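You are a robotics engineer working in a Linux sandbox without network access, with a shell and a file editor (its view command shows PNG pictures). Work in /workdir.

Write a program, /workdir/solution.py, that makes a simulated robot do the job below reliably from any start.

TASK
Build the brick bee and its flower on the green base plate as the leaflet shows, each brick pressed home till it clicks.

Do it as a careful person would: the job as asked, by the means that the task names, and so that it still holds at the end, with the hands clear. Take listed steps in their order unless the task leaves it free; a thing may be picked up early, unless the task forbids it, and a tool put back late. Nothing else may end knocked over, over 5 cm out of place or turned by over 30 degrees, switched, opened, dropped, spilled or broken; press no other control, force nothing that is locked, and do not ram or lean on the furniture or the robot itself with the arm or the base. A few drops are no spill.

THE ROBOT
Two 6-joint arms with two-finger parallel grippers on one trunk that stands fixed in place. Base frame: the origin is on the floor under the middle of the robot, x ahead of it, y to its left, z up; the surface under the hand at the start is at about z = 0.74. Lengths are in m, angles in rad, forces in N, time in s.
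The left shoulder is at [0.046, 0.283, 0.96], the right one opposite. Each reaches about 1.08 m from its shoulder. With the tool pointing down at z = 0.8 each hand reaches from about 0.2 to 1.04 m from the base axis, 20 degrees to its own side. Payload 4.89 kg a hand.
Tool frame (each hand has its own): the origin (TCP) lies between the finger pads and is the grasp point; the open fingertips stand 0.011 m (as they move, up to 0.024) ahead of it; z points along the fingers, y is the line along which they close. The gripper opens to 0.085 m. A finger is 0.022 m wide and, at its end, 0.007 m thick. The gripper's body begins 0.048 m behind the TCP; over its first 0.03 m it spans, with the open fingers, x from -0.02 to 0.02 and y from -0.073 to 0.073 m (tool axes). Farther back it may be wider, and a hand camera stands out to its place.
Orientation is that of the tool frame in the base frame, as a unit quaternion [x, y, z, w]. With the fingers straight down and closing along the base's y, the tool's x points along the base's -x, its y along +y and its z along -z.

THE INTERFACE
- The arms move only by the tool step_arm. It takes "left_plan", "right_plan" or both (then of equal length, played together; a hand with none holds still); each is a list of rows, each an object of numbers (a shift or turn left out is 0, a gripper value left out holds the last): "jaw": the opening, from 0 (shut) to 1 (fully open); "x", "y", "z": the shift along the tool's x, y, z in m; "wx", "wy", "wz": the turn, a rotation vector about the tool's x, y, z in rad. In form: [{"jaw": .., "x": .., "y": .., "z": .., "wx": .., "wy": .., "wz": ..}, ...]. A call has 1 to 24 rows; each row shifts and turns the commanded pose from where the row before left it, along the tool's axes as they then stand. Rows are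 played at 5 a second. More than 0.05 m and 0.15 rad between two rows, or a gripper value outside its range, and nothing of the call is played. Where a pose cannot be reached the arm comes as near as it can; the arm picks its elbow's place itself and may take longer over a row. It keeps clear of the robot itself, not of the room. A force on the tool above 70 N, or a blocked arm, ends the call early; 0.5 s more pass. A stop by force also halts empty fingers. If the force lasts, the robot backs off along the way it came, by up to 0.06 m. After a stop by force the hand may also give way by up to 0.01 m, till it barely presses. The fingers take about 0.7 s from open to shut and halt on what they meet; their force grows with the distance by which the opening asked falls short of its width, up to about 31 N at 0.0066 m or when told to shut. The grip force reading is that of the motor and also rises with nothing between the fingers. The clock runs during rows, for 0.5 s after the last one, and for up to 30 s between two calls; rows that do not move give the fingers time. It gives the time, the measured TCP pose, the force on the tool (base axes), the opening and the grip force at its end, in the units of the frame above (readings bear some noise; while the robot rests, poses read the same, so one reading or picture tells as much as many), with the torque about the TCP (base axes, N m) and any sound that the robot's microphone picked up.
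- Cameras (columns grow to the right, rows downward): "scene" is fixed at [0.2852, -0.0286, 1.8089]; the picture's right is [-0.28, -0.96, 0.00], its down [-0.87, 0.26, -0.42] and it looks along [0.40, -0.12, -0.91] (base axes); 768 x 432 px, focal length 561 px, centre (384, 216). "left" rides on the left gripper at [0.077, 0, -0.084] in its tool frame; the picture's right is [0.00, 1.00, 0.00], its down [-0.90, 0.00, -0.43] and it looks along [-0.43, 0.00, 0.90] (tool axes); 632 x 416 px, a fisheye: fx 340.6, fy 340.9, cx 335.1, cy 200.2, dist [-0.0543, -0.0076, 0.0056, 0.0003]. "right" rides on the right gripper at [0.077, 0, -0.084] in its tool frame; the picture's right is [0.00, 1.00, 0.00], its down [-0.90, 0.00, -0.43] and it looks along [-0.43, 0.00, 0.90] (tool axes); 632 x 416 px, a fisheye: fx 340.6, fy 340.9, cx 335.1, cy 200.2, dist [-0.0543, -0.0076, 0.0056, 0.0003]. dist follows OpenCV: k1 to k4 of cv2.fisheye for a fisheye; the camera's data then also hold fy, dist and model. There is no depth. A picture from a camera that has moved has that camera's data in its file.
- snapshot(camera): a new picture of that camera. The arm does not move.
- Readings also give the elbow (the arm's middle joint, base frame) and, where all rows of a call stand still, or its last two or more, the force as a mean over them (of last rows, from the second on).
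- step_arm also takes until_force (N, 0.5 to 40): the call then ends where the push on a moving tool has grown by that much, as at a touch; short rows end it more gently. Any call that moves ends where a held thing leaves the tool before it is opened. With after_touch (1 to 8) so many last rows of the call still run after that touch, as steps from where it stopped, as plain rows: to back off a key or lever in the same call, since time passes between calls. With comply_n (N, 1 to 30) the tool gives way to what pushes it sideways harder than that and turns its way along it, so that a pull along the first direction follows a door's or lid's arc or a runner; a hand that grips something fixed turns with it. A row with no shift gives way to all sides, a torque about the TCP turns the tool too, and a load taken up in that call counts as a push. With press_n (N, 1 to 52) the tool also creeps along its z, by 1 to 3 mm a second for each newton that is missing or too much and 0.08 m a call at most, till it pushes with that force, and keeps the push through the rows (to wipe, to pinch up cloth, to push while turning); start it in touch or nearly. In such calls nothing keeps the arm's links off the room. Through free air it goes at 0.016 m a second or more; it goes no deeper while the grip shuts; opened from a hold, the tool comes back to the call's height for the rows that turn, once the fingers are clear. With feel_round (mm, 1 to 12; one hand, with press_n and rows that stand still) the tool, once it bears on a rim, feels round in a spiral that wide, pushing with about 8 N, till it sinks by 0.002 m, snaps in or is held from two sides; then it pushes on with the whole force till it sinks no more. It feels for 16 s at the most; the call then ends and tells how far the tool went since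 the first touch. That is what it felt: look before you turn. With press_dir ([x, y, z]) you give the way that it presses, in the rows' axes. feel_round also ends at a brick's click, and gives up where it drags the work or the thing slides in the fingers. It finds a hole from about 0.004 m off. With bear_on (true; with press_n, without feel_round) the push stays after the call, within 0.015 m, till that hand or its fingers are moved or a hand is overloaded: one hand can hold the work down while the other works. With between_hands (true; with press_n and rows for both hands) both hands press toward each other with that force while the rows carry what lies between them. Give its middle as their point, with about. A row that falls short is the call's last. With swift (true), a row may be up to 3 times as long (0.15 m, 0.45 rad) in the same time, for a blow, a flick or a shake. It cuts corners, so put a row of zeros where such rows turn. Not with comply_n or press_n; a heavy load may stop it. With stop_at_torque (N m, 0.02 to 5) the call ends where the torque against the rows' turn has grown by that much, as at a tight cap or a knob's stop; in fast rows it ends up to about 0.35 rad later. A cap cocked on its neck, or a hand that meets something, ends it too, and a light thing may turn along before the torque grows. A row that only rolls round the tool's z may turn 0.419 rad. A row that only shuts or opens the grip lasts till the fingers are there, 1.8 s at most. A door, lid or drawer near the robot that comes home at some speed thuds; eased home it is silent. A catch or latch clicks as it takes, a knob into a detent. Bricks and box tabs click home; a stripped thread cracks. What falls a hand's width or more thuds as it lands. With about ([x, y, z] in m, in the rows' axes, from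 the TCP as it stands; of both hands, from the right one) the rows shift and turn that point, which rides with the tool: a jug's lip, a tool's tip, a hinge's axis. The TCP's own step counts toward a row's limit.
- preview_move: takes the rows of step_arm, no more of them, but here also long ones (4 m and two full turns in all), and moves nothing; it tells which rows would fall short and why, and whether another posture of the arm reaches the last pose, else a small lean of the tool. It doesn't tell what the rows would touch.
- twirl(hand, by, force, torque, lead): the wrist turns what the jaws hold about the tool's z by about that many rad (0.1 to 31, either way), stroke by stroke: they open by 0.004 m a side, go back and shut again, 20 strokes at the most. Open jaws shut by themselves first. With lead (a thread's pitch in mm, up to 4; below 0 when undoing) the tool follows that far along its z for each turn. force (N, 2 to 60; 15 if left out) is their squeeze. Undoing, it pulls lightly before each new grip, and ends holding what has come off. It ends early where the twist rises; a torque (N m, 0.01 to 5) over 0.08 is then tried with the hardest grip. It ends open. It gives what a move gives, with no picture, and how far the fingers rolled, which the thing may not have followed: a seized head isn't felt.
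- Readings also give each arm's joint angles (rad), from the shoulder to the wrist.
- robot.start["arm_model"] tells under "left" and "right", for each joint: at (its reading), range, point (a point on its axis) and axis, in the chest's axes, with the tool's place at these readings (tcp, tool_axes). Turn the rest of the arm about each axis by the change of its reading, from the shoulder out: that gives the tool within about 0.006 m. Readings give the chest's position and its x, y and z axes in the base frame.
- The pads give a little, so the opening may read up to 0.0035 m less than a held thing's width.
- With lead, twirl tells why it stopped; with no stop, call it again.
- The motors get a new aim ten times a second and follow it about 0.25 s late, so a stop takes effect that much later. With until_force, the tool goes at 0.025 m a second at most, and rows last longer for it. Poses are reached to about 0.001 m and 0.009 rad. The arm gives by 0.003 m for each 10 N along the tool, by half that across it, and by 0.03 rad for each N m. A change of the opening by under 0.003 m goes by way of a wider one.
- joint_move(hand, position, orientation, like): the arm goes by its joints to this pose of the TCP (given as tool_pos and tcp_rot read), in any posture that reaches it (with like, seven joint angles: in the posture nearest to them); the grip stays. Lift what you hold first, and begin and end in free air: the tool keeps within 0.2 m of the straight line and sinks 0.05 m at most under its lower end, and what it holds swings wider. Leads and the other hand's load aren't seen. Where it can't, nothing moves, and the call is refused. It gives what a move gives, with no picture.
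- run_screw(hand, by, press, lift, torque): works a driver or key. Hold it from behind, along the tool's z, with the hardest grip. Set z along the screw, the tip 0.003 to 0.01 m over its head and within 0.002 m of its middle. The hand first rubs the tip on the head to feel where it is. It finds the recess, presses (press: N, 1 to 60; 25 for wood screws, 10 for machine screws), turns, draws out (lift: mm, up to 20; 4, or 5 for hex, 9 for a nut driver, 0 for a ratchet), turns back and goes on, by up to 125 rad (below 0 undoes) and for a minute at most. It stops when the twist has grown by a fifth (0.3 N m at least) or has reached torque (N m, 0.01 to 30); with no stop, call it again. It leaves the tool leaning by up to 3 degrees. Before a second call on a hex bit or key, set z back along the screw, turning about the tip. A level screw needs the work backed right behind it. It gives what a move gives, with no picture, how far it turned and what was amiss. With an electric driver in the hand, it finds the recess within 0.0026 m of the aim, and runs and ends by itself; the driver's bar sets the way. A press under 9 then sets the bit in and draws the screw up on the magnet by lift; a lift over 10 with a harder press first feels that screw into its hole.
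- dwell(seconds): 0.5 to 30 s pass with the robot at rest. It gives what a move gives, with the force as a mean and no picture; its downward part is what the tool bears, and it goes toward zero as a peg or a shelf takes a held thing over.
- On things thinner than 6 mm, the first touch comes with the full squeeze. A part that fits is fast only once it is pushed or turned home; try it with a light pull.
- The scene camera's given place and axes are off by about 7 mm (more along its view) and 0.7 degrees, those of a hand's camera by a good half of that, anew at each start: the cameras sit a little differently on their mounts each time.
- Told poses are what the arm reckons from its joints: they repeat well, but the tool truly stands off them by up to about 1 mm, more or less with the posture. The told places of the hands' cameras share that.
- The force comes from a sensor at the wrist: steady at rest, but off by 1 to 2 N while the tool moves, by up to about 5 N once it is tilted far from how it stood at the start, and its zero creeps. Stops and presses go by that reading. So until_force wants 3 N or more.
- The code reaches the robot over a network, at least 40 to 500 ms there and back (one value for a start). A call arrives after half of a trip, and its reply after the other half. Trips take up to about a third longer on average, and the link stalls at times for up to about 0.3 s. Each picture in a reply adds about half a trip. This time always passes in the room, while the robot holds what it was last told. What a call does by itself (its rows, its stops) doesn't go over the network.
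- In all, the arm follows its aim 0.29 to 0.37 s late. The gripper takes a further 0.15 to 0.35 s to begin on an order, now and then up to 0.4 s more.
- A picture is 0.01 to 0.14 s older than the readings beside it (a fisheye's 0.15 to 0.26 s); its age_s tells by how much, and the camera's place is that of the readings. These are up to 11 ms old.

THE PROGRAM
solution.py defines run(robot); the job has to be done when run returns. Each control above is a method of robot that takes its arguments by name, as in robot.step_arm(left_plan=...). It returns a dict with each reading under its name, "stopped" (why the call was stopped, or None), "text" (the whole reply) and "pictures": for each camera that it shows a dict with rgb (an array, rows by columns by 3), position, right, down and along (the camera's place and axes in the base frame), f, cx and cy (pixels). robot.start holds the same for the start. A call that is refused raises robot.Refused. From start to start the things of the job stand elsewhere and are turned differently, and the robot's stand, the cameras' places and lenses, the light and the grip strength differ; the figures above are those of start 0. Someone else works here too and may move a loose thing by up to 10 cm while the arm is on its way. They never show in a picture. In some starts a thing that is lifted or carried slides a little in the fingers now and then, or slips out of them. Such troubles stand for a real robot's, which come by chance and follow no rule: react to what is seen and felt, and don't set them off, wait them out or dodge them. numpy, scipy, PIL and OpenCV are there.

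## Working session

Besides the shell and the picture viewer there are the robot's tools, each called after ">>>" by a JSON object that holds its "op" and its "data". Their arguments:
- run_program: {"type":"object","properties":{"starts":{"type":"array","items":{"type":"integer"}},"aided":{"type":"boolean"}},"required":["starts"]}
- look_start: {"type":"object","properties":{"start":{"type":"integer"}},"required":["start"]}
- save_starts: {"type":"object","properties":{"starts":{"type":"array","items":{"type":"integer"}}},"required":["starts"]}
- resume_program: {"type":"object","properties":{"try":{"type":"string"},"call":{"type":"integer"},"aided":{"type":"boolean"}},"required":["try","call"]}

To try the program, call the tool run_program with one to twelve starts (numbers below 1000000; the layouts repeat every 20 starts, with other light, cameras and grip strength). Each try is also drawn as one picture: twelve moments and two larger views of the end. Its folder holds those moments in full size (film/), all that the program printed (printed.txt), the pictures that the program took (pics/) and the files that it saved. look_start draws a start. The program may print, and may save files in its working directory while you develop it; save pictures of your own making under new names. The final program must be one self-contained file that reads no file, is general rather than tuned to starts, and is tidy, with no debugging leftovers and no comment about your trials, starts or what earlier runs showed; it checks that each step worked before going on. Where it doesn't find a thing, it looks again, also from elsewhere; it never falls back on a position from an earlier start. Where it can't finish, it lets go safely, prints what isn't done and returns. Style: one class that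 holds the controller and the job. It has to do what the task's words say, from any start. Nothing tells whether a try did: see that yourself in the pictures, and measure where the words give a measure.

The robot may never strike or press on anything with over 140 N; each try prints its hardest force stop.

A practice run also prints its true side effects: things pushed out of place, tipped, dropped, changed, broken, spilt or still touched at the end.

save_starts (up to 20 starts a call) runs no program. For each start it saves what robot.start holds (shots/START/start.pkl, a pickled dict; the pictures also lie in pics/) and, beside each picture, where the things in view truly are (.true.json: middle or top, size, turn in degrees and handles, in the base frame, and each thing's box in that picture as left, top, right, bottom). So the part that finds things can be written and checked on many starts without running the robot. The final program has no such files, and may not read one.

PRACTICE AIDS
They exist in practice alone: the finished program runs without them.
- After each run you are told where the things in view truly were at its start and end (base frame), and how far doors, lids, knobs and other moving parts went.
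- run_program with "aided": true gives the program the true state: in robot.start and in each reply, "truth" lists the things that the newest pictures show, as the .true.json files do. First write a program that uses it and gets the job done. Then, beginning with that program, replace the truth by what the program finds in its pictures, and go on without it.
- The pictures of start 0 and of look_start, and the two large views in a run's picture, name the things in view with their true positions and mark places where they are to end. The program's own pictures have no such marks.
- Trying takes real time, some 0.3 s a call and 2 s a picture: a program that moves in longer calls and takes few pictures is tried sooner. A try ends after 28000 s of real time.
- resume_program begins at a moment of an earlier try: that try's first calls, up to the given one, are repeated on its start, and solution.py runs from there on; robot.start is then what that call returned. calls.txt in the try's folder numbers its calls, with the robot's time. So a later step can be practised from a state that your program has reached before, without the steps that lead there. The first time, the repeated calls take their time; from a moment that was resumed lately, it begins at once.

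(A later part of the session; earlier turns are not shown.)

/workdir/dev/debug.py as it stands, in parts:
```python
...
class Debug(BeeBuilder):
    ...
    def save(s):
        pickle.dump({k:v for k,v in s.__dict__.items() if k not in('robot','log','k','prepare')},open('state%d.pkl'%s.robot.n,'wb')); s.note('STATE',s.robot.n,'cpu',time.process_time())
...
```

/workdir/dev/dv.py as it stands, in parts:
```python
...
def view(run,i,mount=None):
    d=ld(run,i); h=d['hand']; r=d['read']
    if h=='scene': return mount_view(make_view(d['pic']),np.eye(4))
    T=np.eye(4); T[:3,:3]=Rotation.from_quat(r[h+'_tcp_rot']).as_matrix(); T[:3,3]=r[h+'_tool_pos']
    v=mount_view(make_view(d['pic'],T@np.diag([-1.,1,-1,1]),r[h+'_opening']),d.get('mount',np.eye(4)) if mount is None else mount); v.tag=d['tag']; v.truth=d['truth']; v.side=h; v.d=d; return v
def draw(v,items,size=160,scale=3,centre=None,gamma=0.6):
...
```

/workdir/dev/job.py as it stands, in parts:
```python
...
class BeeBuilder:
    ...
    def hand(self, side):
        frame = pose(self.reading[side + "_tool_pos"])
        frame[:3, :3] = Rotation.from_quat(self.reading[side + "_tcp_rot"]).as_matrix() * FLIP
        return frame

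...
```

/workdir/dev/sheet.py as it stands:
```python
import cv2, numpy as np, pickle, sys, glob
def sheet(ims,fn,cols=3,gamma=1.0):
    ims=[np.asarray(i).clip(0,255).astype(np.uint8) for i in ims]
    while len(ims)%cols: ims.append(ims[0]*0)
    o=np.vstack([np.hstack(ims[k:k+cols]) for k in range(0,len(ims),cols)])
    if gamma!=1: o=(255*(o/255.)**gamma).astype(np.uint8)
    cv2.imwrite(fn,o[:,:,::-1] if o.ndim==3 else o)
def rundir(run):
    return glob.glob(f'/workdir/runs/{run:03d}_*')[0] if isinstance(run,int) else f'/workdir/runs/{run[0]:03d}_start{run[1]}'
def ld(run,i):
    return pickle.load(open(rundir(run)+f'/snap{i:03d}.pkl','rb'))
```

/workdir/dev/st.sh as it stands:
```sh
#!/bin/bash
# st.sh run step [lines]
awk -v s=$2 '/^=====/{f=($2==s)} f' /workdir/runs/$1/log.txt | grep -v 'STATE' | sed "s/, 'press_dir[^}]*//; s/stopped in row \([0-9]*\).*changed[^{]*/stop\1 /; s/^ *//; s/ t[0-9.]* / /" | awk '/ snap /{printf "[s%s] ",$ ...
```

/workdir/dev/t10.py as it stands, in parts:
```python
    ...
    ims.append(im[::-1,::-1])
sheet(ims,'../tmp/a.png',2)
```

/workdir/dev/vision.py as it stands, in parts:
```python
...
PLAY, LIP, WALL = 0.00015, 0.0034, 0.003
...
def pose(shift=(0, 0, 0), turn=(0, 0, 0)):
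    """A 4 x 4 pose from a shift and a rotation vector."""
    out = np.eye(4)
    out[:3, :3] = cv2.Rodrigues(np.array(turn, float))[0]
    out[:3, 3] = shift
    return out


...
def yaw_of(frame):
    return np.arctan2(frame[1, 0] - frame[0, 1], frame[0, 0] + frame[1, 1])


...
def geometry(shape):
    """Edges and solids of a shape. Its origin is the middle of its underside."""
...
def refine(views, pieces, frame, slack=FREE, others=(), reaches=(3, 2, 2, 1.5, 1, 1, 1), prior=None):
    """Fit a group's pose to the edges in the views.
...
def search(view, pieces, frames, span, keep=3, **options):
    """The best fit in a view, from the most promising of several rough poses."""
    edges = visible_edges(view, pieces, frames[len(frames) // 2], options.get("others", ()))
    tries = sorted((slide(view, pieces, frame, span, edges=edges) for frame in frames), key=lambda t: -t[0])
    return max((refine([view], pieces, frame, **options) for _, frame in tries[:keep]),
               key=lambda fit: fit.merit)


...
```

```bash
cd /workdir/dev; cat vision.py
```

```text
from functools import lru_cache
from itertools import product
from types import SimpleNamespace as Record

import cv2
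import numpy as np
from scipy.optimize import least_squares
from scipy.spatial.transform import Rotation

PITCH, BRICK, PLATE = 0.016, 0.0192, 0.0064
PLAY, LIP, WALL = 0.00015, 0.0034, 0.003
STUD_R, BORE_R, TUBE_R, STUD_H = 0.0047, 0.0029, 0.0065, 0.0045

# name: studs along x, studs along y, height, form. A slope falls toward its +x.
SHAPES = {
    "base plate": (10, 6, PLATE, "box"),
    "2x4 brick": (4, 2, BRICK, "box"),
    "2x2 brick": (2, 2, BRICK, "box"),
    "sloped brick": (2, 2, BRICK, "slope"),
    "round brick": (2, 2, BRICK, "round"),
    "1x1 round brick": (1, 1, BRICK, "round"),
    "2x8 plate": (8, 2, PLATE, "box"),
    "2x6 plate": (6, 2, PLATE, "box"),
    "2x2 plate": (2, 2, PLATE, "box"),
}
BRIGHT = ("green", "light green", "yellow", "brown", "pink")
COLOURS = (*BRIGHT[1:], "black", "white")
TABLE = 0.74
X, Y, Z = np.eye(3)


def pose(shift=(0, 0, 0), turn=(0, 0, 0)):
    """A 4 x 4 pose from a shift and a rotation vector."""
    out = np.eye(4)
    out[:3, :3] = cv2.Rodrigues(np.array(turn, float))[0]
    out[:3, 3] = shift
    return out


def inverse(frame):
    out = np.eye(4)
    out[:3, :3] = frame[:3, :3].T
    out[:3, 3] = -frame[:3, 3] @ frame[:3, :3]
    return out


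def apply(frame, points):
    return points @ frame[:3, :3].T + frame[:3, 3]


def turn_of(frame):
    return Rotation.from_matrix(frame[:3, :3]).as_rotvec()


def yaw_of(frame):
    return np.arctan2(frame[1, 0] - frame[0, 1], frame[0, 0] + frame[1, 1])


def tilt_of(frame):
    return np.arccos(np.clip(frame[2, 2], -1, 1))


def unit(vector):
    return vector / max(np.linalg.norm(vector), 1e-9)


def distance(a, b):
    return np.linalg.norm(a[:3, 3] - b[:3, 3])


def line(a, b):
    """Edge samples, each a point and its direction, along a straight edge."""
    a, b = np.array(a), np.array(b)
    length = np.linalg.norm(b - a)
    count = max(1, round(length / 0.002))
    points = a + np.outer((np.arange(count) + 0.5) / count, b - a)
    return np.hstack([points, np.tile((b - a) / length, (count, 1))])


def ring(x, y, z, radius):
    angle = np.linspace(0, 2 * np.pi, 4 * round(radius * 800), endpoint=False)
    c, s = np.cos(angle), np.sin(angle)
    return np.stack([x + radius * c, y + radius * s, z + 0 * c, -s, c, 0 * c], 1)


def box_planes(low, high):
    return np.column_stack([np.vstack([np.eye(3), -np.eye(3)]), np.r_[high, np.negative(low)]])


def loop(corners):
    return [line(a, b) for a, b in zip(corners, corners[1:] + corners[:1])]


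def lattice(nx, ny):
    return [((i - (nx - 1) / 2) * PITCH, (j - (ny - 1) / 2) * PITCH) for i in range(nx) for j in range(ny)]


@lru_cache(None)
def geometry(shape):
    """Edges and solids of a shape. Its origin is the middle of its underside."""
    nx, ny, h, form = SHAPES[shape]
    a, b = nx * PITCH / 2 - PLAY, ny * PITCH / 2 - PLAY
    studs = [(x, y) for x, y in lattice(nx, ny) if form != "slope" or x < 0]
    posts = [(x, y, STUD_R, h - 0.001, h + STUD_H) for x, y in studs]
    planes = box_planes((-a, -b, 0), (a, b, h))
    hollow = [ring(x, y, 0, r) for x, y in lattice(nx - 1, ny - 1) for r in (STUD_R, TUBE_R)]
    if form == "round":
        body, planes = [ring(0, 0, 0, a), ring(0, 0, h, a)], None
        hollow.append(ring(0, 0, 0, a - WALL))
        posts.append((0, 0, a, 0, h))
    else:
        side = [(-a, h), (-a, 0), (a, 0), (a, h)]
        if form == "slope":
            side[3:] = [(a, LIP), (0, h)]
            planes = np.vstack([planes, np.array([h - LIP, 0, a, a * h]) / np.hypot(h - LIP, a)])
        body = [line((x, -b, z), (x, b, z)) for x, z in side]
        body += loop([(x, -b, z) for x, z in side]) + loop([(x, b, z) for x, z in side])
        hollow += loop([(i * (a - WALL), j * (b - WALL), 0) for i, j in ((1, 1), (1, -1), (-1, -1), (-1, 1))])
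    rims = [ring(x, y, z, r) for x, y in studs
            for z, r in ((h + STUD_H, STUD_R), (h + STUD_H, BORE_R), (h, STUD_R))]
    return Record(half=np.array([a, b]), height=h, middle=h / 2 * Z, form=form, studs=np.array(studs),
                  body=np.vstack(body), rims=np.vstack(rims), hollow=np.vstack(hollow),
                  points=np.vstack(body + rims)[:, :3], planes=planes, posts=np.array(posts))


def behind_planes(planes, points, eye):
    """Which points a convex solid hides from the eye."""
    room = planes[:, 3] - points @ planes[:, :3].T
    rate = (eye - points) @ planes[:, :3].T + 1e-12
    cut = room / rate
    return np.where(rate < 0, cut, 0).max(1).clip(0) < np.where(rate > 0, cut, 1).min(1)


def behind_shape(shape, points, eye, grow):
    """Which points a shape, grown by a margin, hides from the eye; all in its own frame."""
    solid = geometry(shape)
    x, y, radius, low, high = solid.posts.T
    ray = eye - points + 1e-12
    px, py = points[:, :1] - x, points[:, 1:2] - y
    t0 = (low - grow - points[:, 2:]) / ray[:, 2:]
    t1 = (high + grow - points[:, 2:]) / ray[:, 2:]
    first, last = np.minimum(t0, t1).clip(0), np.maximum(t0, t1)
    t = -(px * ray[:, :1] + py * ray[:, 1:2]) / (ray[:, :1] ** 2 + ray[:, 1:2] ** 2)
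    t = np.minimum(np.maximum(t, first), last)
    near = (px + t * ray[:, :1]) ** 2 + (py + t * ray[:, 1:2]) ** 2 < (radius + grow) ** 2
    hidden = (near & (last > first)).any(1)
    if solid.planes is not None:
        hidden |= behind_planes(solid.planes + [0, 0, 0, grow], points, eye)
    return hidden


def tip_reach(opening):
    """How far the fingertips stand ahead of the TCP; they swing forward as they close."""
    return np.sqrt(0.0575 ** 2 - (opening / 2 - 0.0055) ** 2) - 0.033


def finger_boxes(opening):
    """One finger with its linkage and its half of the palm, as boxes in the hand's frame."""
    y, z = opening / 2, -tip_reach(opening)
    return [((-0.012, y - 0.0007, z - 0.001), (0.012, y + 0.009, z + 0.04)),
            ((-0.009, y, z + 0.008), (0.009, y + 0.016, z + 0.04)),
            ((-0.016, y - 0.002, z + 0.034), (0.016, y + 0.022, z + 0.08)),
            ((-0.021, y, z + 0.04), (0.021, y + 0.05, z + 0.1)),
            ((-0.021, 0, 0.044), (0.021, 0.075, 0.08))]


def project(view, points):
    local = (points - view.pose[:3, 3]) @ view.pose[:3, :3]
    if view.dist is None:
        return local[..., :2] / local[..., 2:] * view.focal + view.centre
    radius = np.hypot(local[..., 0], local[..., 1]) + 1e-12
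    angle = np.arctan2(radius, local[..., 2])
    bent = angle * np.polyval([*view.dist[::-1], 1], np.minimum(angle * angle, 2))
    return local[..., :2] * (bent / radius)[..., None] * view.focal + view.centre


def sample(image, pixels):
    return cv2.remap(image, pixels.astype(np.float32), None, cv2.INTER_LINEAR)


def make_view(picture, hand=None, opening=None):
    """A picture with its camera, its colour gradients and a map of edge directions."""
    told = np.eye(4)
    u, _, vt = np.linalg.svd(np.array([picture[k] for k in ("right", "down", "along")]).T)
    told[:3, :3], told[:3, 3] = u @ vt, picture["position"]
    rgb = np.asarray(picture["rgb"], np.float32)
    soft = cv2.GaussianBlur(np.sqrt(rgb + 12), (0, 0), 0.7)
    gx, gy = cv2.Scharr(soft, -1, 1, 0), cv2.Scharr(soft, -1, 0, 1)
    xx, yy, xy = (gx * gx).sum(2), (gy * gy).sum(2), (gx * gy).sum(2)
    grain = max(float(np.median(xx + yy)), 1.0)
    grade = np.dstack([xx - yy, 2 * xy]) / (xx + yy + 3 * grain)[..., None]
    return Record(rgb=rgb, gx=gx / grain ** 0.5, gy=gy / grain ** 0.5, grade=grade, told=told,
                  focal=np.array([picture["f"], picture.get("fy", picture["f"])]),
                  centre=np.array([picture["cx"], picture["cy"]]), dist=picture.get("dist"),
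                  hand=hand, opening=opening)


def silhouette(view, points):
    hull = cv2.convexHull(project(view, points).round().astype(np.int32))
    return cv2.fillConvexPoly(np.zeros(view.rgb.shape[:2], np.uint8), hull, 1)


def mount_view(view, mount):
    """Correct a view's camera pose, and mark the pixels that lens and gripper leave clear."""
    view.pose = view.told @ mount
    view.clear = np.zeros(view.rgb.shape[:2], np.float32)
    view.clear[3:-3, 3:-3] = 1
    if view.hand is None:
        return view
    pixels = np.indices(view.clear.shape)[::-1].transpose(1, 2, 0)
    view.clear *= (((pixels - view.centre) / view.focal) ** 2).sum(2) < 0.9
    cube = np.indices((4, 4, 4)).reshape(3, -1).T / 3
    for low, high in finger_boxes(view.opening):
        for side in (-1, 1):
            points = apply(view.hand, (low + cube * np.subtract(high, low)) * [1, side, 1])
            view.clear *= 1 - silhouette(view, points)
    return view


def own_edges(shape, eye):
    """The edges of a lone shape that face the eye, in its own frame."""
    solid = geometry(shape)
    edges = [solid.body, solid.rims] + [solid.hollow] * int(eye[2] < 0)
    if solid.form == "round":
        radius = solid.half[0]
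        spread = np.arccos(radius / max(np.hypot(*eye[:2]), radius))
        for angle in np.arctan2(eye[1], eye[0]) + np.array([-spread, spread]):
            x, y = radius * np.cos(angle), radius * np.sin(angle)
            edges.append(line((x, y, 0), (x, y, solid.height)))
    edges = np.vstack(edges)
    return edges[~behind_shape(shape, edges[:, :3], eye, -0.00005)]


def moved(frame, edges):
    return np.hstack([apply(frame, edges[:, :3]), edges[:, 3:] @ frame[:3, :3].T])


def visible_edges(view, pieces, frame, others=()):
    """The edges of a group of (shape, pose) pieces that a view shows, in the group's frame."""
    eye = view.pose[:3, 3]
    groups = [moved(at, own_edges(shape, apply(inverse(frame @ at), eye))) for shape, at in pieces]
    owner = np.repeat(np.arange(len(groups)), [len(group) for group in groups])
    edges = np.vstack(groups)
    points = apply(frame, edges[:, :3])
    seen = sample(view.clear, project(view, points)[None])[0] > 0.9
    solids = [(shape, frame @ at, -0.00005) for shape, at in pieces]
    solids += [(shape, at, 0.0012) for shape, at in others]
    for index, (shape, at, grow) in enumerate(solids):
        test, back = seen & (owner != index), inverse(at)
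        if test.any() and shape != "base plate":
            seen[test] = ~behind_shape(shape, apply(back, points[test]), apply(back, eye), grow)
    return edges[seen]


def edge_pixels(view, edges):
    """Where edges of the base frame lie in the picture, and their normals there."""
    pixels = project(view, edges[:, :3])
    along = project(view, edges[:, :3] + 1e-4 * edges[:, 3:]) - pixels
    return pixels, along[:, ::-1] * [1, -1] / (np.linalg.norm(along, axis=1)[:, None] + 1e-12)


def doubled(normals):
    return np.stack([normals[:, 0] ** 2 - normals[:, 1] ** 2, 2 * normals.prod(1)], 1)


def support(view, edges):
    """For each edge sample, from -1 to 1: how well the picture bears it out."""
    if not len(edges):
        return np.zeros(0)
    pixels, normals = edge_pixels(view, edges)
    return (sample(view.grade, pixels[None])[0] * doubled(normals)).sum(1)


def edge_offsets(view, pixels, normals, reach):
    """The way in pixels to the likeliest edge along each normal, and its weight."""
    steps = np.arange(-2 * reach - 0.5, 2 * reach + 0.6, 0.5)
    grid = pixels[:, None] + steps[:, None] * normals[:, None]
    nx, ny = normals.T.astype(np.float32)[:, :, None, None]
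    aside = (normals[:, ::-1] * [1, -1])[:, None]
    gx, gy = [(sample(g, grid + aside) + sample(g, grid - aside)) / 2 for g in (view.gx, view.gy)]
    across, along = gx * nx + gy * ny, gx * ny - gy * nx
    power = np.sqrt((across * across - along * along).sum(2).clip(0))
    before, here, after = power[:, :-2], power[:, 1:-1], power[:, 2:]
    merit = (here > before) * (here >= after) * here ** 2 / (here ** 2 + 4)
    best = (merit * np.exp(-0.5 * (steps[1:-1] / reach) ** 2)).argmax(1)
    a, b, c, weight = [v[np.arange(len(best)), best] for v in (before, here, after, merit)]
    return steps[best + 1] + (0.25 * (c - a) / (2 * b - a - c + 1e-6)).clip(-0.25, 0.25), weight


FREE = (0.02, 0.02, 0.02, 0.5, 0.5, 0.5)


def refine(views, pieces, frame, slack=FREE, others=(), reaches=(3, 2, 2, 1.5, 1, 1, 1), prior=None):
    """Fit a group's pose to the edges in the views.

    slack is how far it may stray from the prior, in shifts and turns along the prior's axes.
    """
    prior = frame if prior is None else prior
    spring = np.diag(1 / np.square(slack))
    for stage, reach in enumerate(reaches):
        if stage % 3 == 0:
            edges = [visible_edges(view, pieces, frame, others) for view in views]
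        off = inverse(prior) @ frame
        matrix, vector = spring.copy(), -spring @ np.r_[off[:3, 3], turn_of(off)]
        for view, local in zip(views, edges):
            if len(local) < 8:
                continue
            placed = moved(frame, local)
            pixels, normals = edge_pixels(view, placed)
            offset, weight = edge_offsets(view, pixels, normals, reach)
            weight = weight / (1 + (offset / (0.6 * reach)) ** 2) ** 2
            nudged = project(view, placed[:, None, :3] + 1e-5 * frame[:3, :3].T)
            rate = ((nudged - pixels[:, None]) * normals[:, None]).sum(2) / 1e-5
            rate = np.hstack([rate, np.cross(local[:, :3], rate)])
            matrix += rate.T * weight @ rate
            vector += rate.T * weight @ offset
        step = np.linalg.solve(matrix, vector)
        frame = frame @ pose(step[:3], step[3:])
    votes = np.concatenate([support(view, moved(frame, local)) for view, local in zip(views, edges)])
    return Record(pose=frame, merit=(votes - 0.15).sum(), quality=votes.sum() / (len(votes) + 10),
                  spread=np.sqrt(np.diag(np.linalg.inv(matrix))))


def slide(view, pieces, frame, span, others=(), edges=None):
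    """Shift a pose level by up to span to where the view bears its edges out best."""
    if edges is None:
        edges = visible_edges(view, pieces, frame, others)
    if len(edges) < 8:
        return 0.0, frame
    pixels, normals = edge_pixels(view, moved(frame, edges))
    middle = apply(frame, edges[:, :3].mean(0))
    scale = (project(view, middle + 1e-3 * np.array([X, Y])) - project(view, middle)).T / 1e-3
    wide = int(span * np.linalg.norm(scale, 2)) + 1
    corner = np.floor(pixels.min(0))
    cells = np.round(pixels - corner).astype(int)
    pattern = np.zeros((*(cells.max(0)[::-1] + 1), 2), np.float32)
    np.add.at(pattern, (cells[:, 1], cells[:, 0]), doubled(normals))
    window = cv2.warpAffine(view.grade, np.column_stack([np.eye(2), wide - corner]),
                            (pattern.shape[1] + 2 * wide, pattern.shape[0] + 2 * wide))
    votes = cv2.GaussianBlur(cv2.matchTemplate(window, pattern, cv2.TM_CCORR), (0, 0), 0.7)
    _, best, _, at = cv2.minMaxLoc(votes)
    return best, pose((*np.linalg.solve(scale, np.array(at) - wide), 0)) @ frame


def search(view, pieces, frames, span, keep=3, **options):
    """The best fit in a view, from the most promising of several rough poses."""
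    edges = visible_edges(view, pieces, frames[len(frames) // 2], options.get("others", ()))
    tries = sorted((slide(view, pieces, frame, span, edges=edges) for frame in frames), key=lambda t: -t[0])
    return max((refine([view], pieces, frame, **options) for _, frame in tries[:keep]),
               key=lambda fit: fit.merit)


def count_studs(views, pieces, fit, **options):
    """Move a fit by whole studs for as long as that betters it."""
    while True:
        best = max((refine(views, pieces, fit.pose @ pose(PITCH * way), reaches=(1.5, 1), **options)
                    for way in (X, -X, Y, -Y)), key=lambda other: other.merit)
        if best.merit < fit.merit + 5:
            return fit
        fit = best


def find_model(view, pieces, rough, rise, turn):
    """Fit the model in a view, from a pose whose height and heading may be off by so much."""
    frames = [rough @ pose(z * Z, yaw * Z)
              for z in np.arange(-rise, rise + 1e-4, 0.002) for yaw in np.arange(-turn, turn + 1e-4, 0.015)]
    at = count_studs([view], pieces, search(view, pieces, frames, 0.012)).pose
    frames = [pose(at[:3, 3] + z * Z, yaw_of(at) * Z) for z in np.linspace(-0.003, 0.003, 7)]
    return count_studs([view], pieces, search(view, pieces, frames, 0.003))


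def chroma(rgb):
    return np.log((rgb[..., ::2] + 6) / (rgb[..., 1:2] + 6))


def hues(rgb):
    """For each named colour, which pixels have it."""
    red, blue = np.moveaxis(chroma(rgb), -1, 0)
    return {"green": (red < -0.5) & (blue < -0.2) & (blue > 1.2 * red),
            "light green": (red < -0.08) & (blue < -0.45) & (blue < 1.5 * red),
            "yellow": (red > 0.03) & (blue < -0.55) & (blue < -2 * red),
            "brown": (red > 0.07) & (red + 0.6 * blue > 0) & (blue < 0.08),
            "pink": (red > 0.15) & (blue > 0.1),
            "wood": (red > -0.06) & (red + 0.6 * blue < 0) & (blue < -0.17) & (blue > -0.55),
            "grey": (red > -0.4) & (red < 0.07) & (blue > -0.15) & (blue < 0.35)}


def disc(size):
    return cv2.getStructuringElement(cv2.MORPH_ELLIPSE, (int(size / CELL) | 1,) * 2)


CELL = 0.002
GRID = np.mgrid[0.25:1.1:CELL, -0.75:0.75:CELL].transpose(1, 2, 0)


def colour_shares(views, height):
    """For each colour and each cell of a level plane, the share of the views that show it."""
    points = np.dstack([GRID, np.full(GRID.shape[:2], height)])
    votes, looks = {}, 0
    for view in views:
        pixels, ray = project(view, points), view.pose[:3, 3] - points
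        steep = np.hypot(ray[..., 0], ray[..., 1]) < 1.2 * ray[..., 2]
        seen = steep & (sample(view.clear, pixels) > 0.9)
        rgb = sample(cv2.GaussianBlur(view.rgb, (0, 0), 1), pixels)
        masks = hues(rgb)
        light, pale = rgb[..., :2].mean(2), rgb.min(2).astype(np.uint8)
        dark = light < 0.6 * cv2.morphologyEx(light, cv2.MORPH_CLOSE, disc(0.06))
        masks["black"] = dark & ~np.any([masks[colour] for colour in BRIGHT], axis=0)
        masks["white"] = masks.pop("grey") & (pale > 1.35 * cv2.medianBlur(pale, 49))
        looks = looks + seen
        for colour, mask in masks.items():
            votes[colour] = votes.get(colour, 0) + (mask & seen)
    return {colour: cv2.GaussianBlur(count / np.maximum(looks, 2), (0, 0), 1)
            for colour, count in votes.items()}


def patches(mask, width):
    """The connected parts of a mask that are at least so wide."""
    mask = cv2.morphologyEx(mask.astype(np.uint8), cv2.MORPH_OPEN, disc(width))
    count, labels = cv2.connectedComponents(mask, connectivity=4)
    return [labels == label for label in range(1, count)]


def filled_hull(mask):
    hull = cv2.convexHull(cv2.findNonZero(mask.astype(np.uint8)))
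    return cv2.fillConvexPoly(np.zeros(mask.shape, np.uint8), hull, 1) > 0


def make_spot(colour, patch, share=1.0):
    centre, size, angle = cv2.minAreaRect(GRID[patch].astype(np.float32))
    return Record(colour=colour, xy=np.array(centre), size=np.sort(size)[::-1] + CELL, patch=patch,
                  yaw=np.radians(angle + 90 * (size[0] < size[1])), share=share, shape=None, pose=None,
                  top=TABLE + 0.033)


def find_spots(shares, area, agree):
    """The patches of brick colour within an area on which enough views agree."""
    return [make_spot(colour, patch, shares[colour][patch].mean())
            for colour in COLOURS for patch in patches(area & (shares[colour] > agree), 0.009)]


def find_plate(shares, area):
    """The green patch that is most like the base plate, if there is one."""
    green = cv2.morphologyEx((area & (shares["green"] > 0.4)).astype(np.uint8), cv2.MORPH_OPEN, disc(0.009))
    green = cv2.morphologyEx(green, cv2.MORPH_CLOSE, disc(0.08))
    spots = [make_spot("green", patch) for patch in patches(green, 0.009)]
    return min(spots, key=lambda spot: misfit(spot, "base plate"), default=None)


def misfit(spot, shape):
    """How badly a spot's size suits a shape."""
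    return np.abs(np.log(spot.size / (2 * geometry(shape).half))).max()


def map_table(shares):
    """The mat, the other large things on the table, and the area where bricks may lie."""
    wood = np.any(patches(shares["wood"] > 0.45, 0.012), axis=0)
    table = filled_hull(np.any(patches(wood, 0.07), axis=0))
    large = patches(table & ~wood, 0.06)
    mat = max(large, key=lambda patch: (shares["green"][patch] > 0.7).sum())
    clutter = np.zeros_like(mat)
    for patch in large:
        if patch is not mat:
            clutter |= filled_hull(cv2.dilate(patch.astype(np.uint8), disc(0.03)) & table & ~wood)
    return Record(mat=mat, clutter=clutter, area=table & ~clutter)


def symmetries(shape):
    """The turns about z after which a shape looks the same."""
    nx, ny, _, form = SHAPES[shape]
    count = 1 if form == "slope" else 12 if nx == 1 else 4 if nx == ny else 2
    return [pose(turn=2 * np.pi * k / count * Z) for k in range(count)]


def tumbles(shape):
    """The turns that lay a shape on each of its faces."""
    nx, ny, _, form = SHAPES[shape]
    quarters = [0 * Y, 2 * Y, -Y] + [X] * (nx > ny) + [X, -X, 1.5 * Y] * (form == "slope")
    spins = (0.5, 1.0) if shape == "round brick" else ()
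    return ([pose(turn=np.pi / 2 * turn) for turn in quarters]
            + [pose(turn=-np.pi / 2 * Y) @ pose(turn=spin * Z) for spin in spins])


def rest_poses(shape, spot, levels, toppled):
    """The ways in which a shape may lie at a spot: on either level, or aslant between them."""
    nx, ny, _, _ = SHAPES[shape]
    solid, faces, leans = geometry(shape), [np.eye(4)], (0.12, 0.23) if nx > ny else (0.25, 0.42)
    yaws = np.radians(np.arange(0, 360 / len(symmetries(shape)), 9 if nx > 1 else 30))
    if nx > ny:
        yaws = spot.yaw + np.radians(np.arange(-15, 16, 3))
    if toppled:
        faces, leans = tumbles(shape), (*leans, 1.6 * leans[1])
        yaws = np.r_[yaws, yaws + np.pi] if nx > 4 else np.radians(np.arange(0, 360, 9))
    rests = [(level, 0 * X) for level in levels]
    foot = np.mean(levels) if toppled else min(levels)
    rests += [(foot, lean * axis) for lean in leans for axis in (X, -X, Y, -Y)]
    frames = []
    for (level, lean), yaw, face in product(rests, yaws, faces):
        frame = pose((*spot.xy, 0), lean) @ pose(turn=yaw * Z) @ face @ pose(-solid.middle)
        frames.append(pose((level - apply(frame, solid.points)[:, 2].min()) * Z) @ frame)
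    return frames


def triangulate(views, pieces, frame):
    """Move a pose along the first view's line of sight to where the second view has it."""
    ray = frame[:3, 3] - views[0].pose[:3, 3]
    edges = visible_edges(views[1], pieces, frame)
    frames = [pose(ray / ray[2] * rise) @ frame for rise in np.arange(-0.007, 0.007, 0.0005)]
    return max(frames, key=lambda at: support(views[1], moved(at, edges)).sum())


def colour_of(views, shape, frame):
    """The brick colour that the views show within a shape's outline, if any."""
    inside, around = [], []
    for view in views:
        rgb, mask = cv2.blur(view.rgb, (3, 3)), silhouette(view, apply(frame, geometry(shape).points))
        inside.append(rgb[cv2.erode(mask, np.ones((5, 5))) * view.clear > 0])
        around.append(rgb[(cv2.dilate(mask, np.ones((41, 41))) - mask) * view.clear > 0])
    inside, around = np.vstack(inside), np.vstack(around)
    if not len(inside) or not len(around):
        return None
    masks = hues(inside)
    colour = max(BRIGHT, key=lambda name: masks[name].mean())
    if masks[colour].mean() > 0.2:
        return colour
    contrast = np.median(inside.mean(1)) / (np.median(around.mean(1)) + 1)
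    return "black" if contrast < 0.72 else "white" if contrast > 1.15 else None


def recognise(views, spot, shape, levels, toppled, others):
    """How well two views of a spot bear out a shape, in its likeliest poses."""
    fits, pieces = [], [(shape, np.eye(4))]
    starts = rest_poses(shape, spot, levels, toppled)
    for pair in (views, views[::-1]):
        tries = [slide(pair[0], pieces, frame, 0.012) for frame in starts]
        starts = [frame for _, frame in sorted(tries, key=lambda t: -t[0])[:12 + len(tries) // 10]]
        for frame in starts[:12 if toppled else 2]:
            fit = refine(views, pieces, triangulate(pair, pieces, frame), others=others)
            foot = apply(fit.pose, geometry(shape).points)[:, 2].min()
            fit.shape = shape
            if not min(levels) - 0.0025 < foot < max(levels) + 0.0025:
                fit.merit, fit.quality = 0.7 * fit.merit, 0.75 * fit.quality
            fits.append(fit)
    return fits
```

```bash
cd /workdir/dev; cat dv.py; cat t11.py; grep -n "=====" ../runs/021_start76/log.txt | sed -n '10,11p;18,19p'; ./st.sh 021_start76 10 1,50
```

```text
from sheet import *
import vision as V
from vision import *
import time
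np.set_printoptions(precision=2,suppress=True,linewidth=170)
def view(run,i,mount=None):
    d=ld(run,i); h=d['hand']; r=d['read']
    if h=='scene': return mount_view(make_view(d['pic']),np.eye(4))
    T=np.eye(4); T[:3,:3]=Rotation.from_quat(r[h+'_tcp_rot']).as_matrix(); T[:3,3]=r[h+'_tool_pos']
    v=mount_view(make_view(d['pic'],T@np.diag([-1.,1,-1,1]),r[h+'_opening']),d.get('mount',np.eye(4)) if mount is None else mount); v.tag=d['tag']; v.truth=d['truth']; v.side=h; v.d=d; return v
def draw(v,items,size=160,scale=3,centre=None,gamma=0.6):
    px=[project(v,moved(f,visible_edges(v,p,f,o))[:,:3]) for p,f,o in items]
    c=np.round(px[0].mean(0) if centre is None else centre)
    M=np.array([[scale,0,-(c[0]-size/2)*scale],[0,scale,-(c[1]-size/2)*scale]],float)
    im=cv2.warpAffine(v.rgb,M,(int(size*scale),)*2,flags=cv2.INTER_CUBIC).clip(0,255)
    im=(255*(im/255)**gamma).astype(np.uint8)
    for k,P in enumerate(px):
        for q in P@M[:,:2].T+M[:,2]:
            cv2.circle(im,(int(q[0]*16),int(q[1]*16)),10,[(255,0,0),(0,255,255)][k%2],-1,cv2.LINE_AA,4)
    return im
def six(T): return np.r_[T[:3,3]*1e3,np.degrees(turn_of(T))]
I=np.eye(4)

COL={'yellow':(255,200,0),'black':(0,0,255),'white':(255,255,255),'brown':(255,60,20),'pink':(255,100,255),'light green':(150,255,0),'green':(0,255,160)}
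def spotmap(v,spots):
    P=np.dstack([GRID,np.full(GRID.shape[:2],0.755)])
    im=sample(v.rgb,project(v,P)).astype(np.uint8)
    for s in spots:
        c=(s.xy-GRID[0,0])/CELL
        b=cv2.boxPoints(((c[0],c[1]),tuple(s.size/CELL),np.degrees(s.yaw)))[:,::-1]
        cv2.polylines(im,[b.round().astype(np.int32)],True,COL[s.colour],1)
    return im[::-1,::-1]
from dv import *
import re,collections
res=collections.defaultdict(list)
for run in [(17,s) for s in (32,36,37,39,41,43,44,47)]+[(15,28),(15,30)]:
    sn=[]
    for l in open(rundir(run)+'/log.txt'):
        if ' snap ' in l: sn.append(int(l.split()[-1]))
        m=re.search(r'^examine (.*?) \[.*-> (light green|\w+) (.*?) (-?[\d.]+(?:e-\d+)?) (-?[\d.]+) <(.*?)> tilt (\d+)',l)
        if not m or m[2] not in('black','white') or float(m[4])<0.36: continue
        a=np.array(m[6].replace('|','').split(),float)
        fr=pose(a[:3]/1e3,np.radians([a[3],a[4],0]))@pose(turn=np.radians(a[5])*Z)
        ins,ar=[],[]
        for i in sn[-2:]:
            v=view(run,i); mask=silhouette(v,apply(fr,geometry(m[3]).points)); rgb=cv2.blur(v.rgb,(3,3))
            ins.append(rgb[cv2.erode(mask,np.ones((5,5)))*v.clear>0])
            ar.append(rgb[(cv2.dilate(mask,np.ones((41,41)))-mask)*v.clear>0])
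        ins,ar=np.vstack(ins).mean(1),np.vstack(ar).mean(1)
        c=np.median(ins)/np.median(ar)
        if int(m[7])>40: print(run,m[1],m[2],m[3],m[4],a[:3],'%.2f'%c)
        else: res[m[2]+m[3]].append(c)
for k,v in res.items(): print(k,len(v),np.percentile(v,[0,50,100]))
386:===== 10 yellow sloped brick
429:===== 11 black 2x2 brick
682:===== 18 brown sloped brick
720:===== 19 black 1x1 round brick
===== 10 yellow sloped brick
#272 l n13 [0.5369, 0.2304, 0.8183] F [0.1, -0.3, 0.7] o 0.0848   
[s81] #274 l n10 [0.5358, 0.2384, 0.8198] F [0.0, -0.6, 0.2] o 0.0848   
[s82] examine yellow [38.05 37.42] -> yellow 2x2 brick 0.7859 317.5 <529.23 233.65 748.62 | 0.4 -0.4 19.3> tilt 1
#276 l n13 [0.4189, 0.5987, 1.0212] F [0.3, -0.5, 0.0] o 0.0848   
#277 r n9 [0.5807, -0.509, 0.8184] F [-0.4, 0.1, -0.7] o 0.0853   
[s83] #279 r n10 [0.5809, -0.517, 0.8197] F [0.0, 0.5, -1.1] o 0.0853   
[s84] examine yellow [41.60 40.00] -> yellow sloped brick 0.7278 233.2 <576.50 -507.48 749.56 | 1.9 -2.5 38.5> tilt 3
#281 r n11 [0.5711, -0.5112, 0.8063] F [0.2, -0.5, -0.8] o 0.0385   
[s85] pick right True [0, 0, 0] tilt 0 0 q 0.7208 moved <0.26 -0.12 0.01 | 0.2 -0.5 -0.7>
#283 r n9 [0.5727, -0.5105, 0.7833] F [0.2, -0.3, -0.3] o 0.0385 {'until_force': 6}  
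#284 r n3 [0.5727, -0.5105, 0.7815] F [0.1, -0.4, -1.0] o 0.0385   
#285 r n3 [0.5728, -0.5105, 0.7805] F [-0.1, -0.3, -0.7] o 0.0385   
#286 r n1 [0.5728, -0.5105, 0.7806] F [0.0, -0.5, -0.9] o 0.0317   
#287 r n4 [0.5717, -0.5118, 0.8153] F [-0.2, 0.0, -1.4] o 0.0317   
[s86] held q 0.6456 <0.78 -0.07 0.08 | 0.0 -0.0 -0.7> free 0.5911 <0.44 -0.20 0.95 | -0.3 -0.5 -0.7> 
#289 r n13 [0.6236, -0.0473, 0.8611] F [0.1, -0.4, -0.8] o 0.0317   
[s87] held q 0.5771 <0.54 0.03 0.10 | 0.0 -0.1 0.0> free 0.5799 <0.43 0.26 0.57 | 0.3 -0.6 0.9> 
model q 0.5746 <-1.08 -0.23 -0.69 | 0.0 -0.0 0.3>
#291 r n8 [0.6231, -0.0471, 0.8388] F [-0.1, -0.1, -0.5] o 0.0317 {'until_force': 6}  
[s88] held q 0.5649 <0.21 0.34 0.04 | -0.0 -0.1 0.0> free 0.5474 <0.70 0.29 -0.24 | -0.4 -0.7 0.6> 
model q 0.5957 <-0.14 -0.34 0.05 | 0.0 -0.0 0.0>
#293 r n3 [0.6221, -0.0466, 0.8377] F [0.4, -0.1, -0.6] o 0.0317   
OFF <0.39 0.40 6.71 | 0.2 -0.0 0.1>
#294 r n6 [0.6222, -0.0468, 0.8372] F [-0.3, 0.0, 0.7] o 0.0317 {'until_force': 3} stop3 
#295 r n8 [0.622, -0.0475, 0.8348] F [-0.3, -2.6, 21.9] o 0.0317 {'press_n': 22.4}  
#296 r n14 [0.6222, -0.0476, 0.835] F [0.3, -2.0, 5.4] o 0.0317 {'press_n': 4.4}  
#297 r n8 [0.6221, -0.0476, 0.8347] F [0.1, -2.2, 21.5] o 0.0317 {'press_n': 22.4}  
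#298 r n14 [0.6223, -0.0473, 0.8343] F [1.2, -0.4, 3.6] o 0.0317 {'press_n': 4.4}  
#299 r n8 [0.6222, -0.0472, 0.8306] F [0.2, -2.4, 22.3] o 0.0317 {'press_n': 22.4}  {'heard': 'click'}
#300 r n8 [0.6212, -0.0469, 0.8306] F [0.9, -0.8, -0.2] o 0.0317 {'press_n': 1.4}  
HOME <0.21 1.13 -0.38 | -0.1 -0.2 0.1>
#301 r n1 [0.6212, -0.0469, 0.8306] F [0.0, -0.6, -0.4] o 0.0385   
#302 r n4 [0.621, -0.0469, 0.8564] F [0.0, 0.0, -1.1] o 0.0385   
```

```bash
cd /workdir/dev; cat sheet.py; cat > t12.py <<'E'
from dv import *
import re,glob
cases=[]
for run in [(21,s) for s in (76,81,50,62,87,68)]:
    sn=[]
    for l in open(rundir(run)+'/log.txt'):
        if ' snap ' in l: sn.append(int(l.split()[-1]))
        m=re.search(r'^examine (.*?) \[.*-> (light green|\w+) (.*?) (-?[\d.]+(?:e-\d+)?) (-?[\d.]+) <(.*?)> tilt (\d+)',l)
        if not m or m[3]!='sloped brick' or float(m[4])<0.5 or int(m[7])>8: continue
        a=np.array(m[6].replace('|','').split(),float)
        fr=pose(a[:3]/1e3,np.radians([a[3],a[4],0]))@pose(turn=np.radians(a[5])*Z)
        cases.append((run,m[2],[view(run,i) for i in sn[-2:]],fr))
        print(run,m[2],a,sn[-2:])
ims=[]
for run,c,vs,fr in cases[:6]:
    lv=vs[0].d['level']
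    f=pose((*fr[:2,3],lv),yaw_of(fr)*Z)
    fit=refine(vs,[('sloped brick',I)],f,(0.002,0.002,0.002,1e-4,1e-4,0.1))
    ims.append(draw(vs[0],[([('sloped brick',I)],fit.pose,())],size=110,scale=4.5))
import PIL.Image
PIL.Image.fromarray(np.vstack([np.hstack(ims[:3]),np.hstack(ims[3:6])])).save('/tmp/a.png')
E
python3 t12.py
```

```text
import cv2, numpy as np, pickle, sys, glob
def sheet(ims,fn,cols=3,gamma=1.0):
    ims=[np.asarray(i).clip(0,255).astype(np.uint8) for i in ims]
    while len(ims)%cols: ims.append(ims[0]*0)
    o=np.vstack([np.hstack(ims[k:k+cols]) for k in range(0,len(ims),cols)])
    if gamma!=1: o=(255*(o/255.)**gamma).astype(np.uint8)
    cv2.imwrite(fn,o[:,:,::-1] if o.ndim==3 else o)
def rundir(run):
    return glob.glob(f'/workdir/runs/{run:03d}_*')[0] if isinstance(run,int) else f'/workdir/runs/{run[0]:03d}_start{run[1]}'
def ld(run,i):
    return pickle.load(open(rundir(run)+f'/snap{i:03d}.pkl','rb'))
(21, 76) yellow [ 576.5  -507.48  749.56    1.9    -2.5    38.5 ] [83, 84]
(21, 76) brown [633.36  45.16 748.81   0.3   -0.8  -81.6 ] [97, 98]
(21, 81) yellow [ 667.76 -296.48  748.28   -0.3    -0.4   177.6 ] [59, 60]
(21, 50) yellow [ 611.96 -320.41  749.12    0.3    -1.6    14.6 ] [55, 56]
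(21, 50) brown [661.03  23.07 749.49  -1.4   -0.5  -90.4 ] [127, 128]
(21, 62) yellow [ 724.88 -302.58  748.58    0.1    -1.     76.4 ] [97, 98]
(21, 62) brown [759.84  79.65 749.55   0.1   -1.1  -88.7 ] [145, 146]
(21, 87) yellow [ 644.91 -208.13  749.04   -0.1    -0.9   -61.7 ] [61, 62]
(21, 87) brown [536.4  157.79 739.67   1.7   -1.5   32.9 ] [79, 80]
(21, 87) brown [708.09  31.72 819.64   0.9   -0.6  113.5 ] [174, 175]
(21, 68) yellow [ 743.35 -346.94  749.12   -0.7    -0.4  -142.7 ] [59, 60]
(21, 68) brown [ 606.96  237.81  748.93    1.9     0.4  -165.6 ] [77, 78]
(21, 68) brown [ 606.88  237.64  750.59    1.7    -0.6  -167.1 ] [446, 447]
```

View /tmp/a.png

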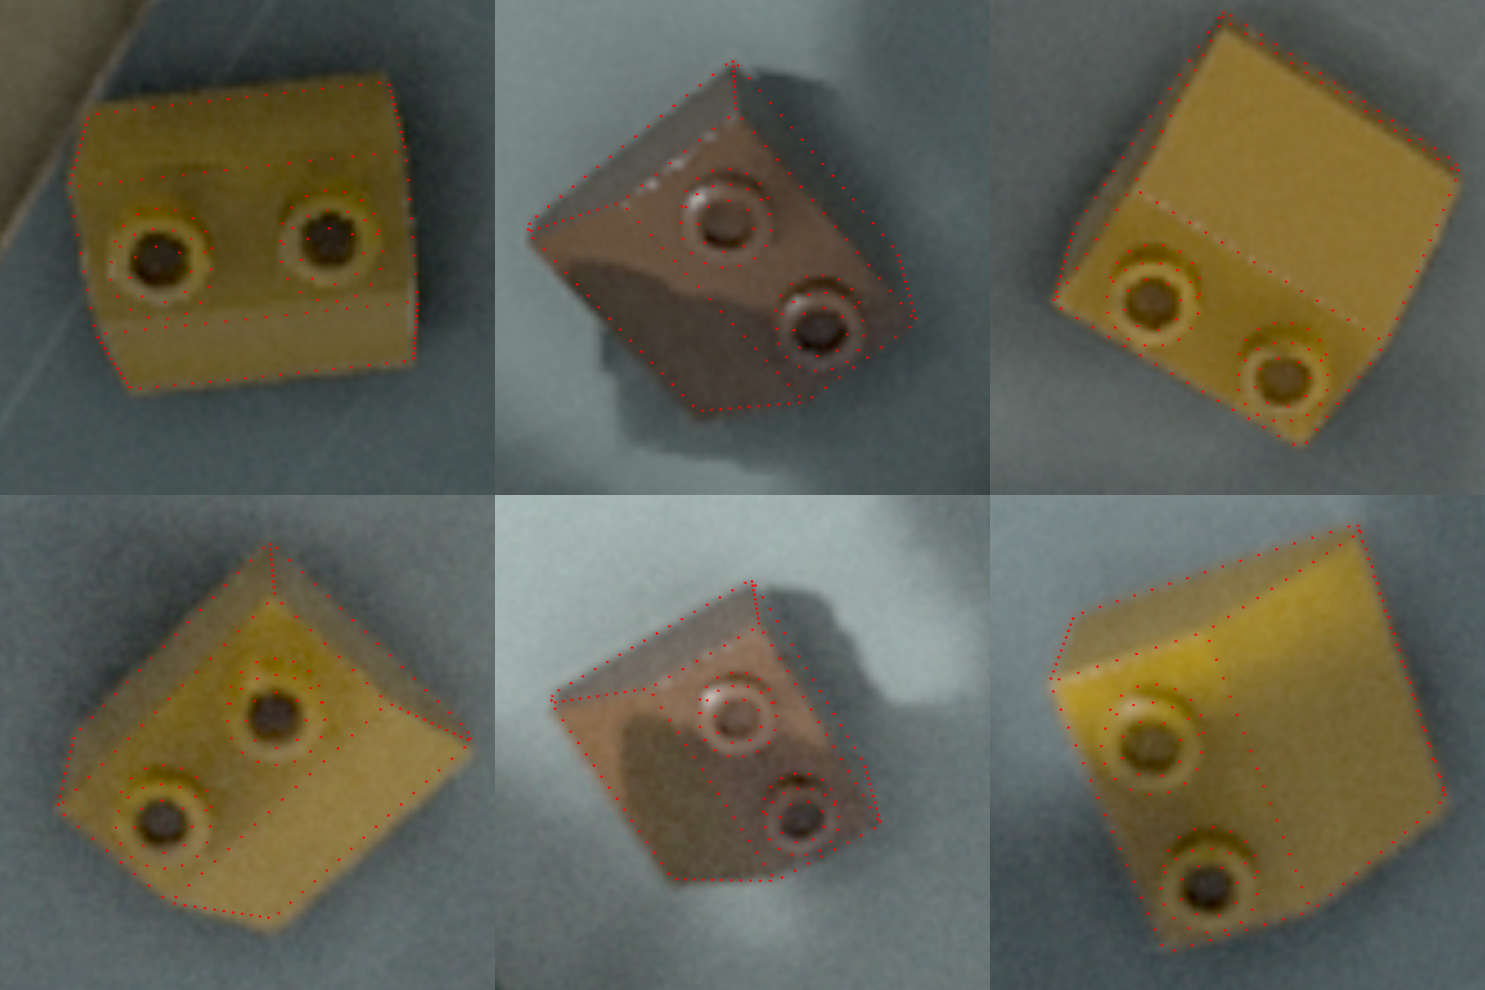

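```bash
cd /workdir/dev; cat > t13.py <<'E'
import re,glob,sys
src=open('vision.py').read().replace("side[3:] = [(a, LIP), (0, h)]","side[3:] = [(a, LIP), (RIDGE, h)]").replace("np.array([h - LIP, 0, a, a * h]) / np.hypot(h - LIP, a)","np.array([h - LIP, 0, a-RIDGE, (a-RIDGE) * h+(h-LIP)*RIDGE]) / np.hypot(h - LIP, a-RIDGE)")
import types
V=types.ModuleType('vision'); V.RIDGE=0; exec(src,V.__dict__); sys.modules['vision']=V
from dv import *
cases=[];held=[]
for run in [(21,s) for s in (76,81,50,62,87,68)]:
    sn=[]
    for l in open(rundir(run)+'/log.txt'):
        if ' snap ' in l: sn.append(int(l.split()[-1]))
        if l.startswith('held q'):
            d=ld(run,sn[-1])
            if d['held'][0]=='sloped brick' and first: held.append((run,sn[-1],view(run,sn[-1])))
            first=False
        if l.startswith('pick '): first=True
        m=re.search(r'^examine (.*?) \[.*-> (light green|\w+) (.*?) (-?[\d.]+(?:e-\d+)?) (-?[\d.]+) <(.*?)> tilt (\d+)',l)
        if not m or m[3]!='sloped brick' or float(m[4])<0.5 or int(m[7])>8: continue
        a=np.array(m[6].replace('|','').split(),float)
        fr=pose(a[:3]/1e3,np.radians([a[3],a[4],0]))@pose(turn=np.radians(a[5])*Z)
        cases.append((run,m[2],[view(run,i) for i in sn[-2:]],fr))
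P=[('sloped brick',I)]
for lip in (0.002,0.0027,0.0034,0.004,0.0045,0.005):
  for ridge in (-0.0005,0,0.0005,0.001):
    V.LIP,V.RIDGE=lip,ridge; V.geometry.cache_clear()
    q=[refine(vs,P,pose(fr[:3,3],yaw_of(fr)*Z),(0.002,0.002,0.002,1e-4,1e-4,0.1)).quality for run,c,vs,fr in cases]
    h=[search(v,P,[v.hand@v.d['held'][1]],0.002,slack=(0.002,0.002,0.001,0.02,0.02,0.03)).quality for r,i,v in held]
    print(lip,ridge,'%.3f %.3f'%(np.mean(q),np.mean(h)),len(h))
E
python3 t13.py
```

```text
0.002 -0.0005 0.633 0.576 13
0.002 0 0.632 0.584 13
0.002 0.0005 0.628 0.595 13
0.002 0.001 0.620 0.565 13
0.0027 -0.0005 0.644 0.549 13
0.0027 0 0.641 0.557 13
0.0027 0.0005 0.637 0.566 13
0.0027 0.001 0.629 0.542 13
0.0034 -0.0005 0.654 0.557 13
0.0034 0 0.650 0.561 13
0.0034 0.0005 0.646 0.559 13
0.0034 0.001 0.638 0.540 13
0.004 -0.0005 0.665 0.557 13
0.004 0 0.661 0.565 13
0.004 0.0005 0.655 0.559 13
0.004 0.001 0.647 0.544 13
0.0045 -0.0005 0.673 0.564 13
0.0045 0 0.670 0.566 13
0.0045 0.0005 0.663 0.564 13
0.0045 0.001 0.653 0.544 13
0.005 -0.0005 0.679 0.576 13
0.005 0 0.678 0.579 13
0.005 0.0005 0.670 0.570 13
0.005 0.001 0.660 0.549 13
```

```bash
cd /workdir/dev; sed -i 's/for lip in .*/for lip in (0.0001,0.001,0.0055,0.006,0.0065,0.007,0.0075,0.008):/; s/for ridge in .*/for ridge in (-0.0005,-0.0002,0,0.0003):/' t13.py; python3 t13.py
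```

```text
0.0001 -0.0005 0.598 0.604 13
0.0001 -0.0002 0.599 0.611 13
0.0001 0 0.597 0.614 13
0.0001 0.0003 0.593 0.608 13
0.001 -0.0005 0.623 0.606 13
0.001 -0.0002 0.622 0.615 13
0.001 0 0.620 0.617 13
0.001 0.0003 0.617 0.623 13
0.0055 -0.0005 0.680 0.600 13
0.0055 -0.0002 0.684 0.606 13
0.0055 0 0.681 0.608 13
0.0055 0.0003 0.677 0.601 13
0.006 -0.0005 0.683 0.608 13
0.006 -0.0002 0.685 0.612 13
0.006 0 0.683 0.614 13
0.006 0.0003 0.680 0.616 13
0.0065 -0.0005 0.684 0.611 13
0.0065 -0.0002 0.685 0.615 13
0.0065 0 0.684 0.618 13
0.0065 0.0003 0.682 0.620 13
0.007 -0.0005 0.683 0.604 13
0.007 -0.0002 0.684 0.616 13
0.007 0 0.682 0.618 13
0.007 0.0003 0.681 0.622 13
0.0075 -0.0005 0.681 0.594 13
0.0075 -0.0002 0.682 0.606 13
0.0075 0 0.680 0.611 13
0.0075 0.0003 0.679 0.615 13
0.008 -0.0005 0.677 0.581 13
0.008 -0.0002 0.678 0.588 13
0.008 0 0.677 0.594 13
0.008 0.0003 0.675 0.595 13
```

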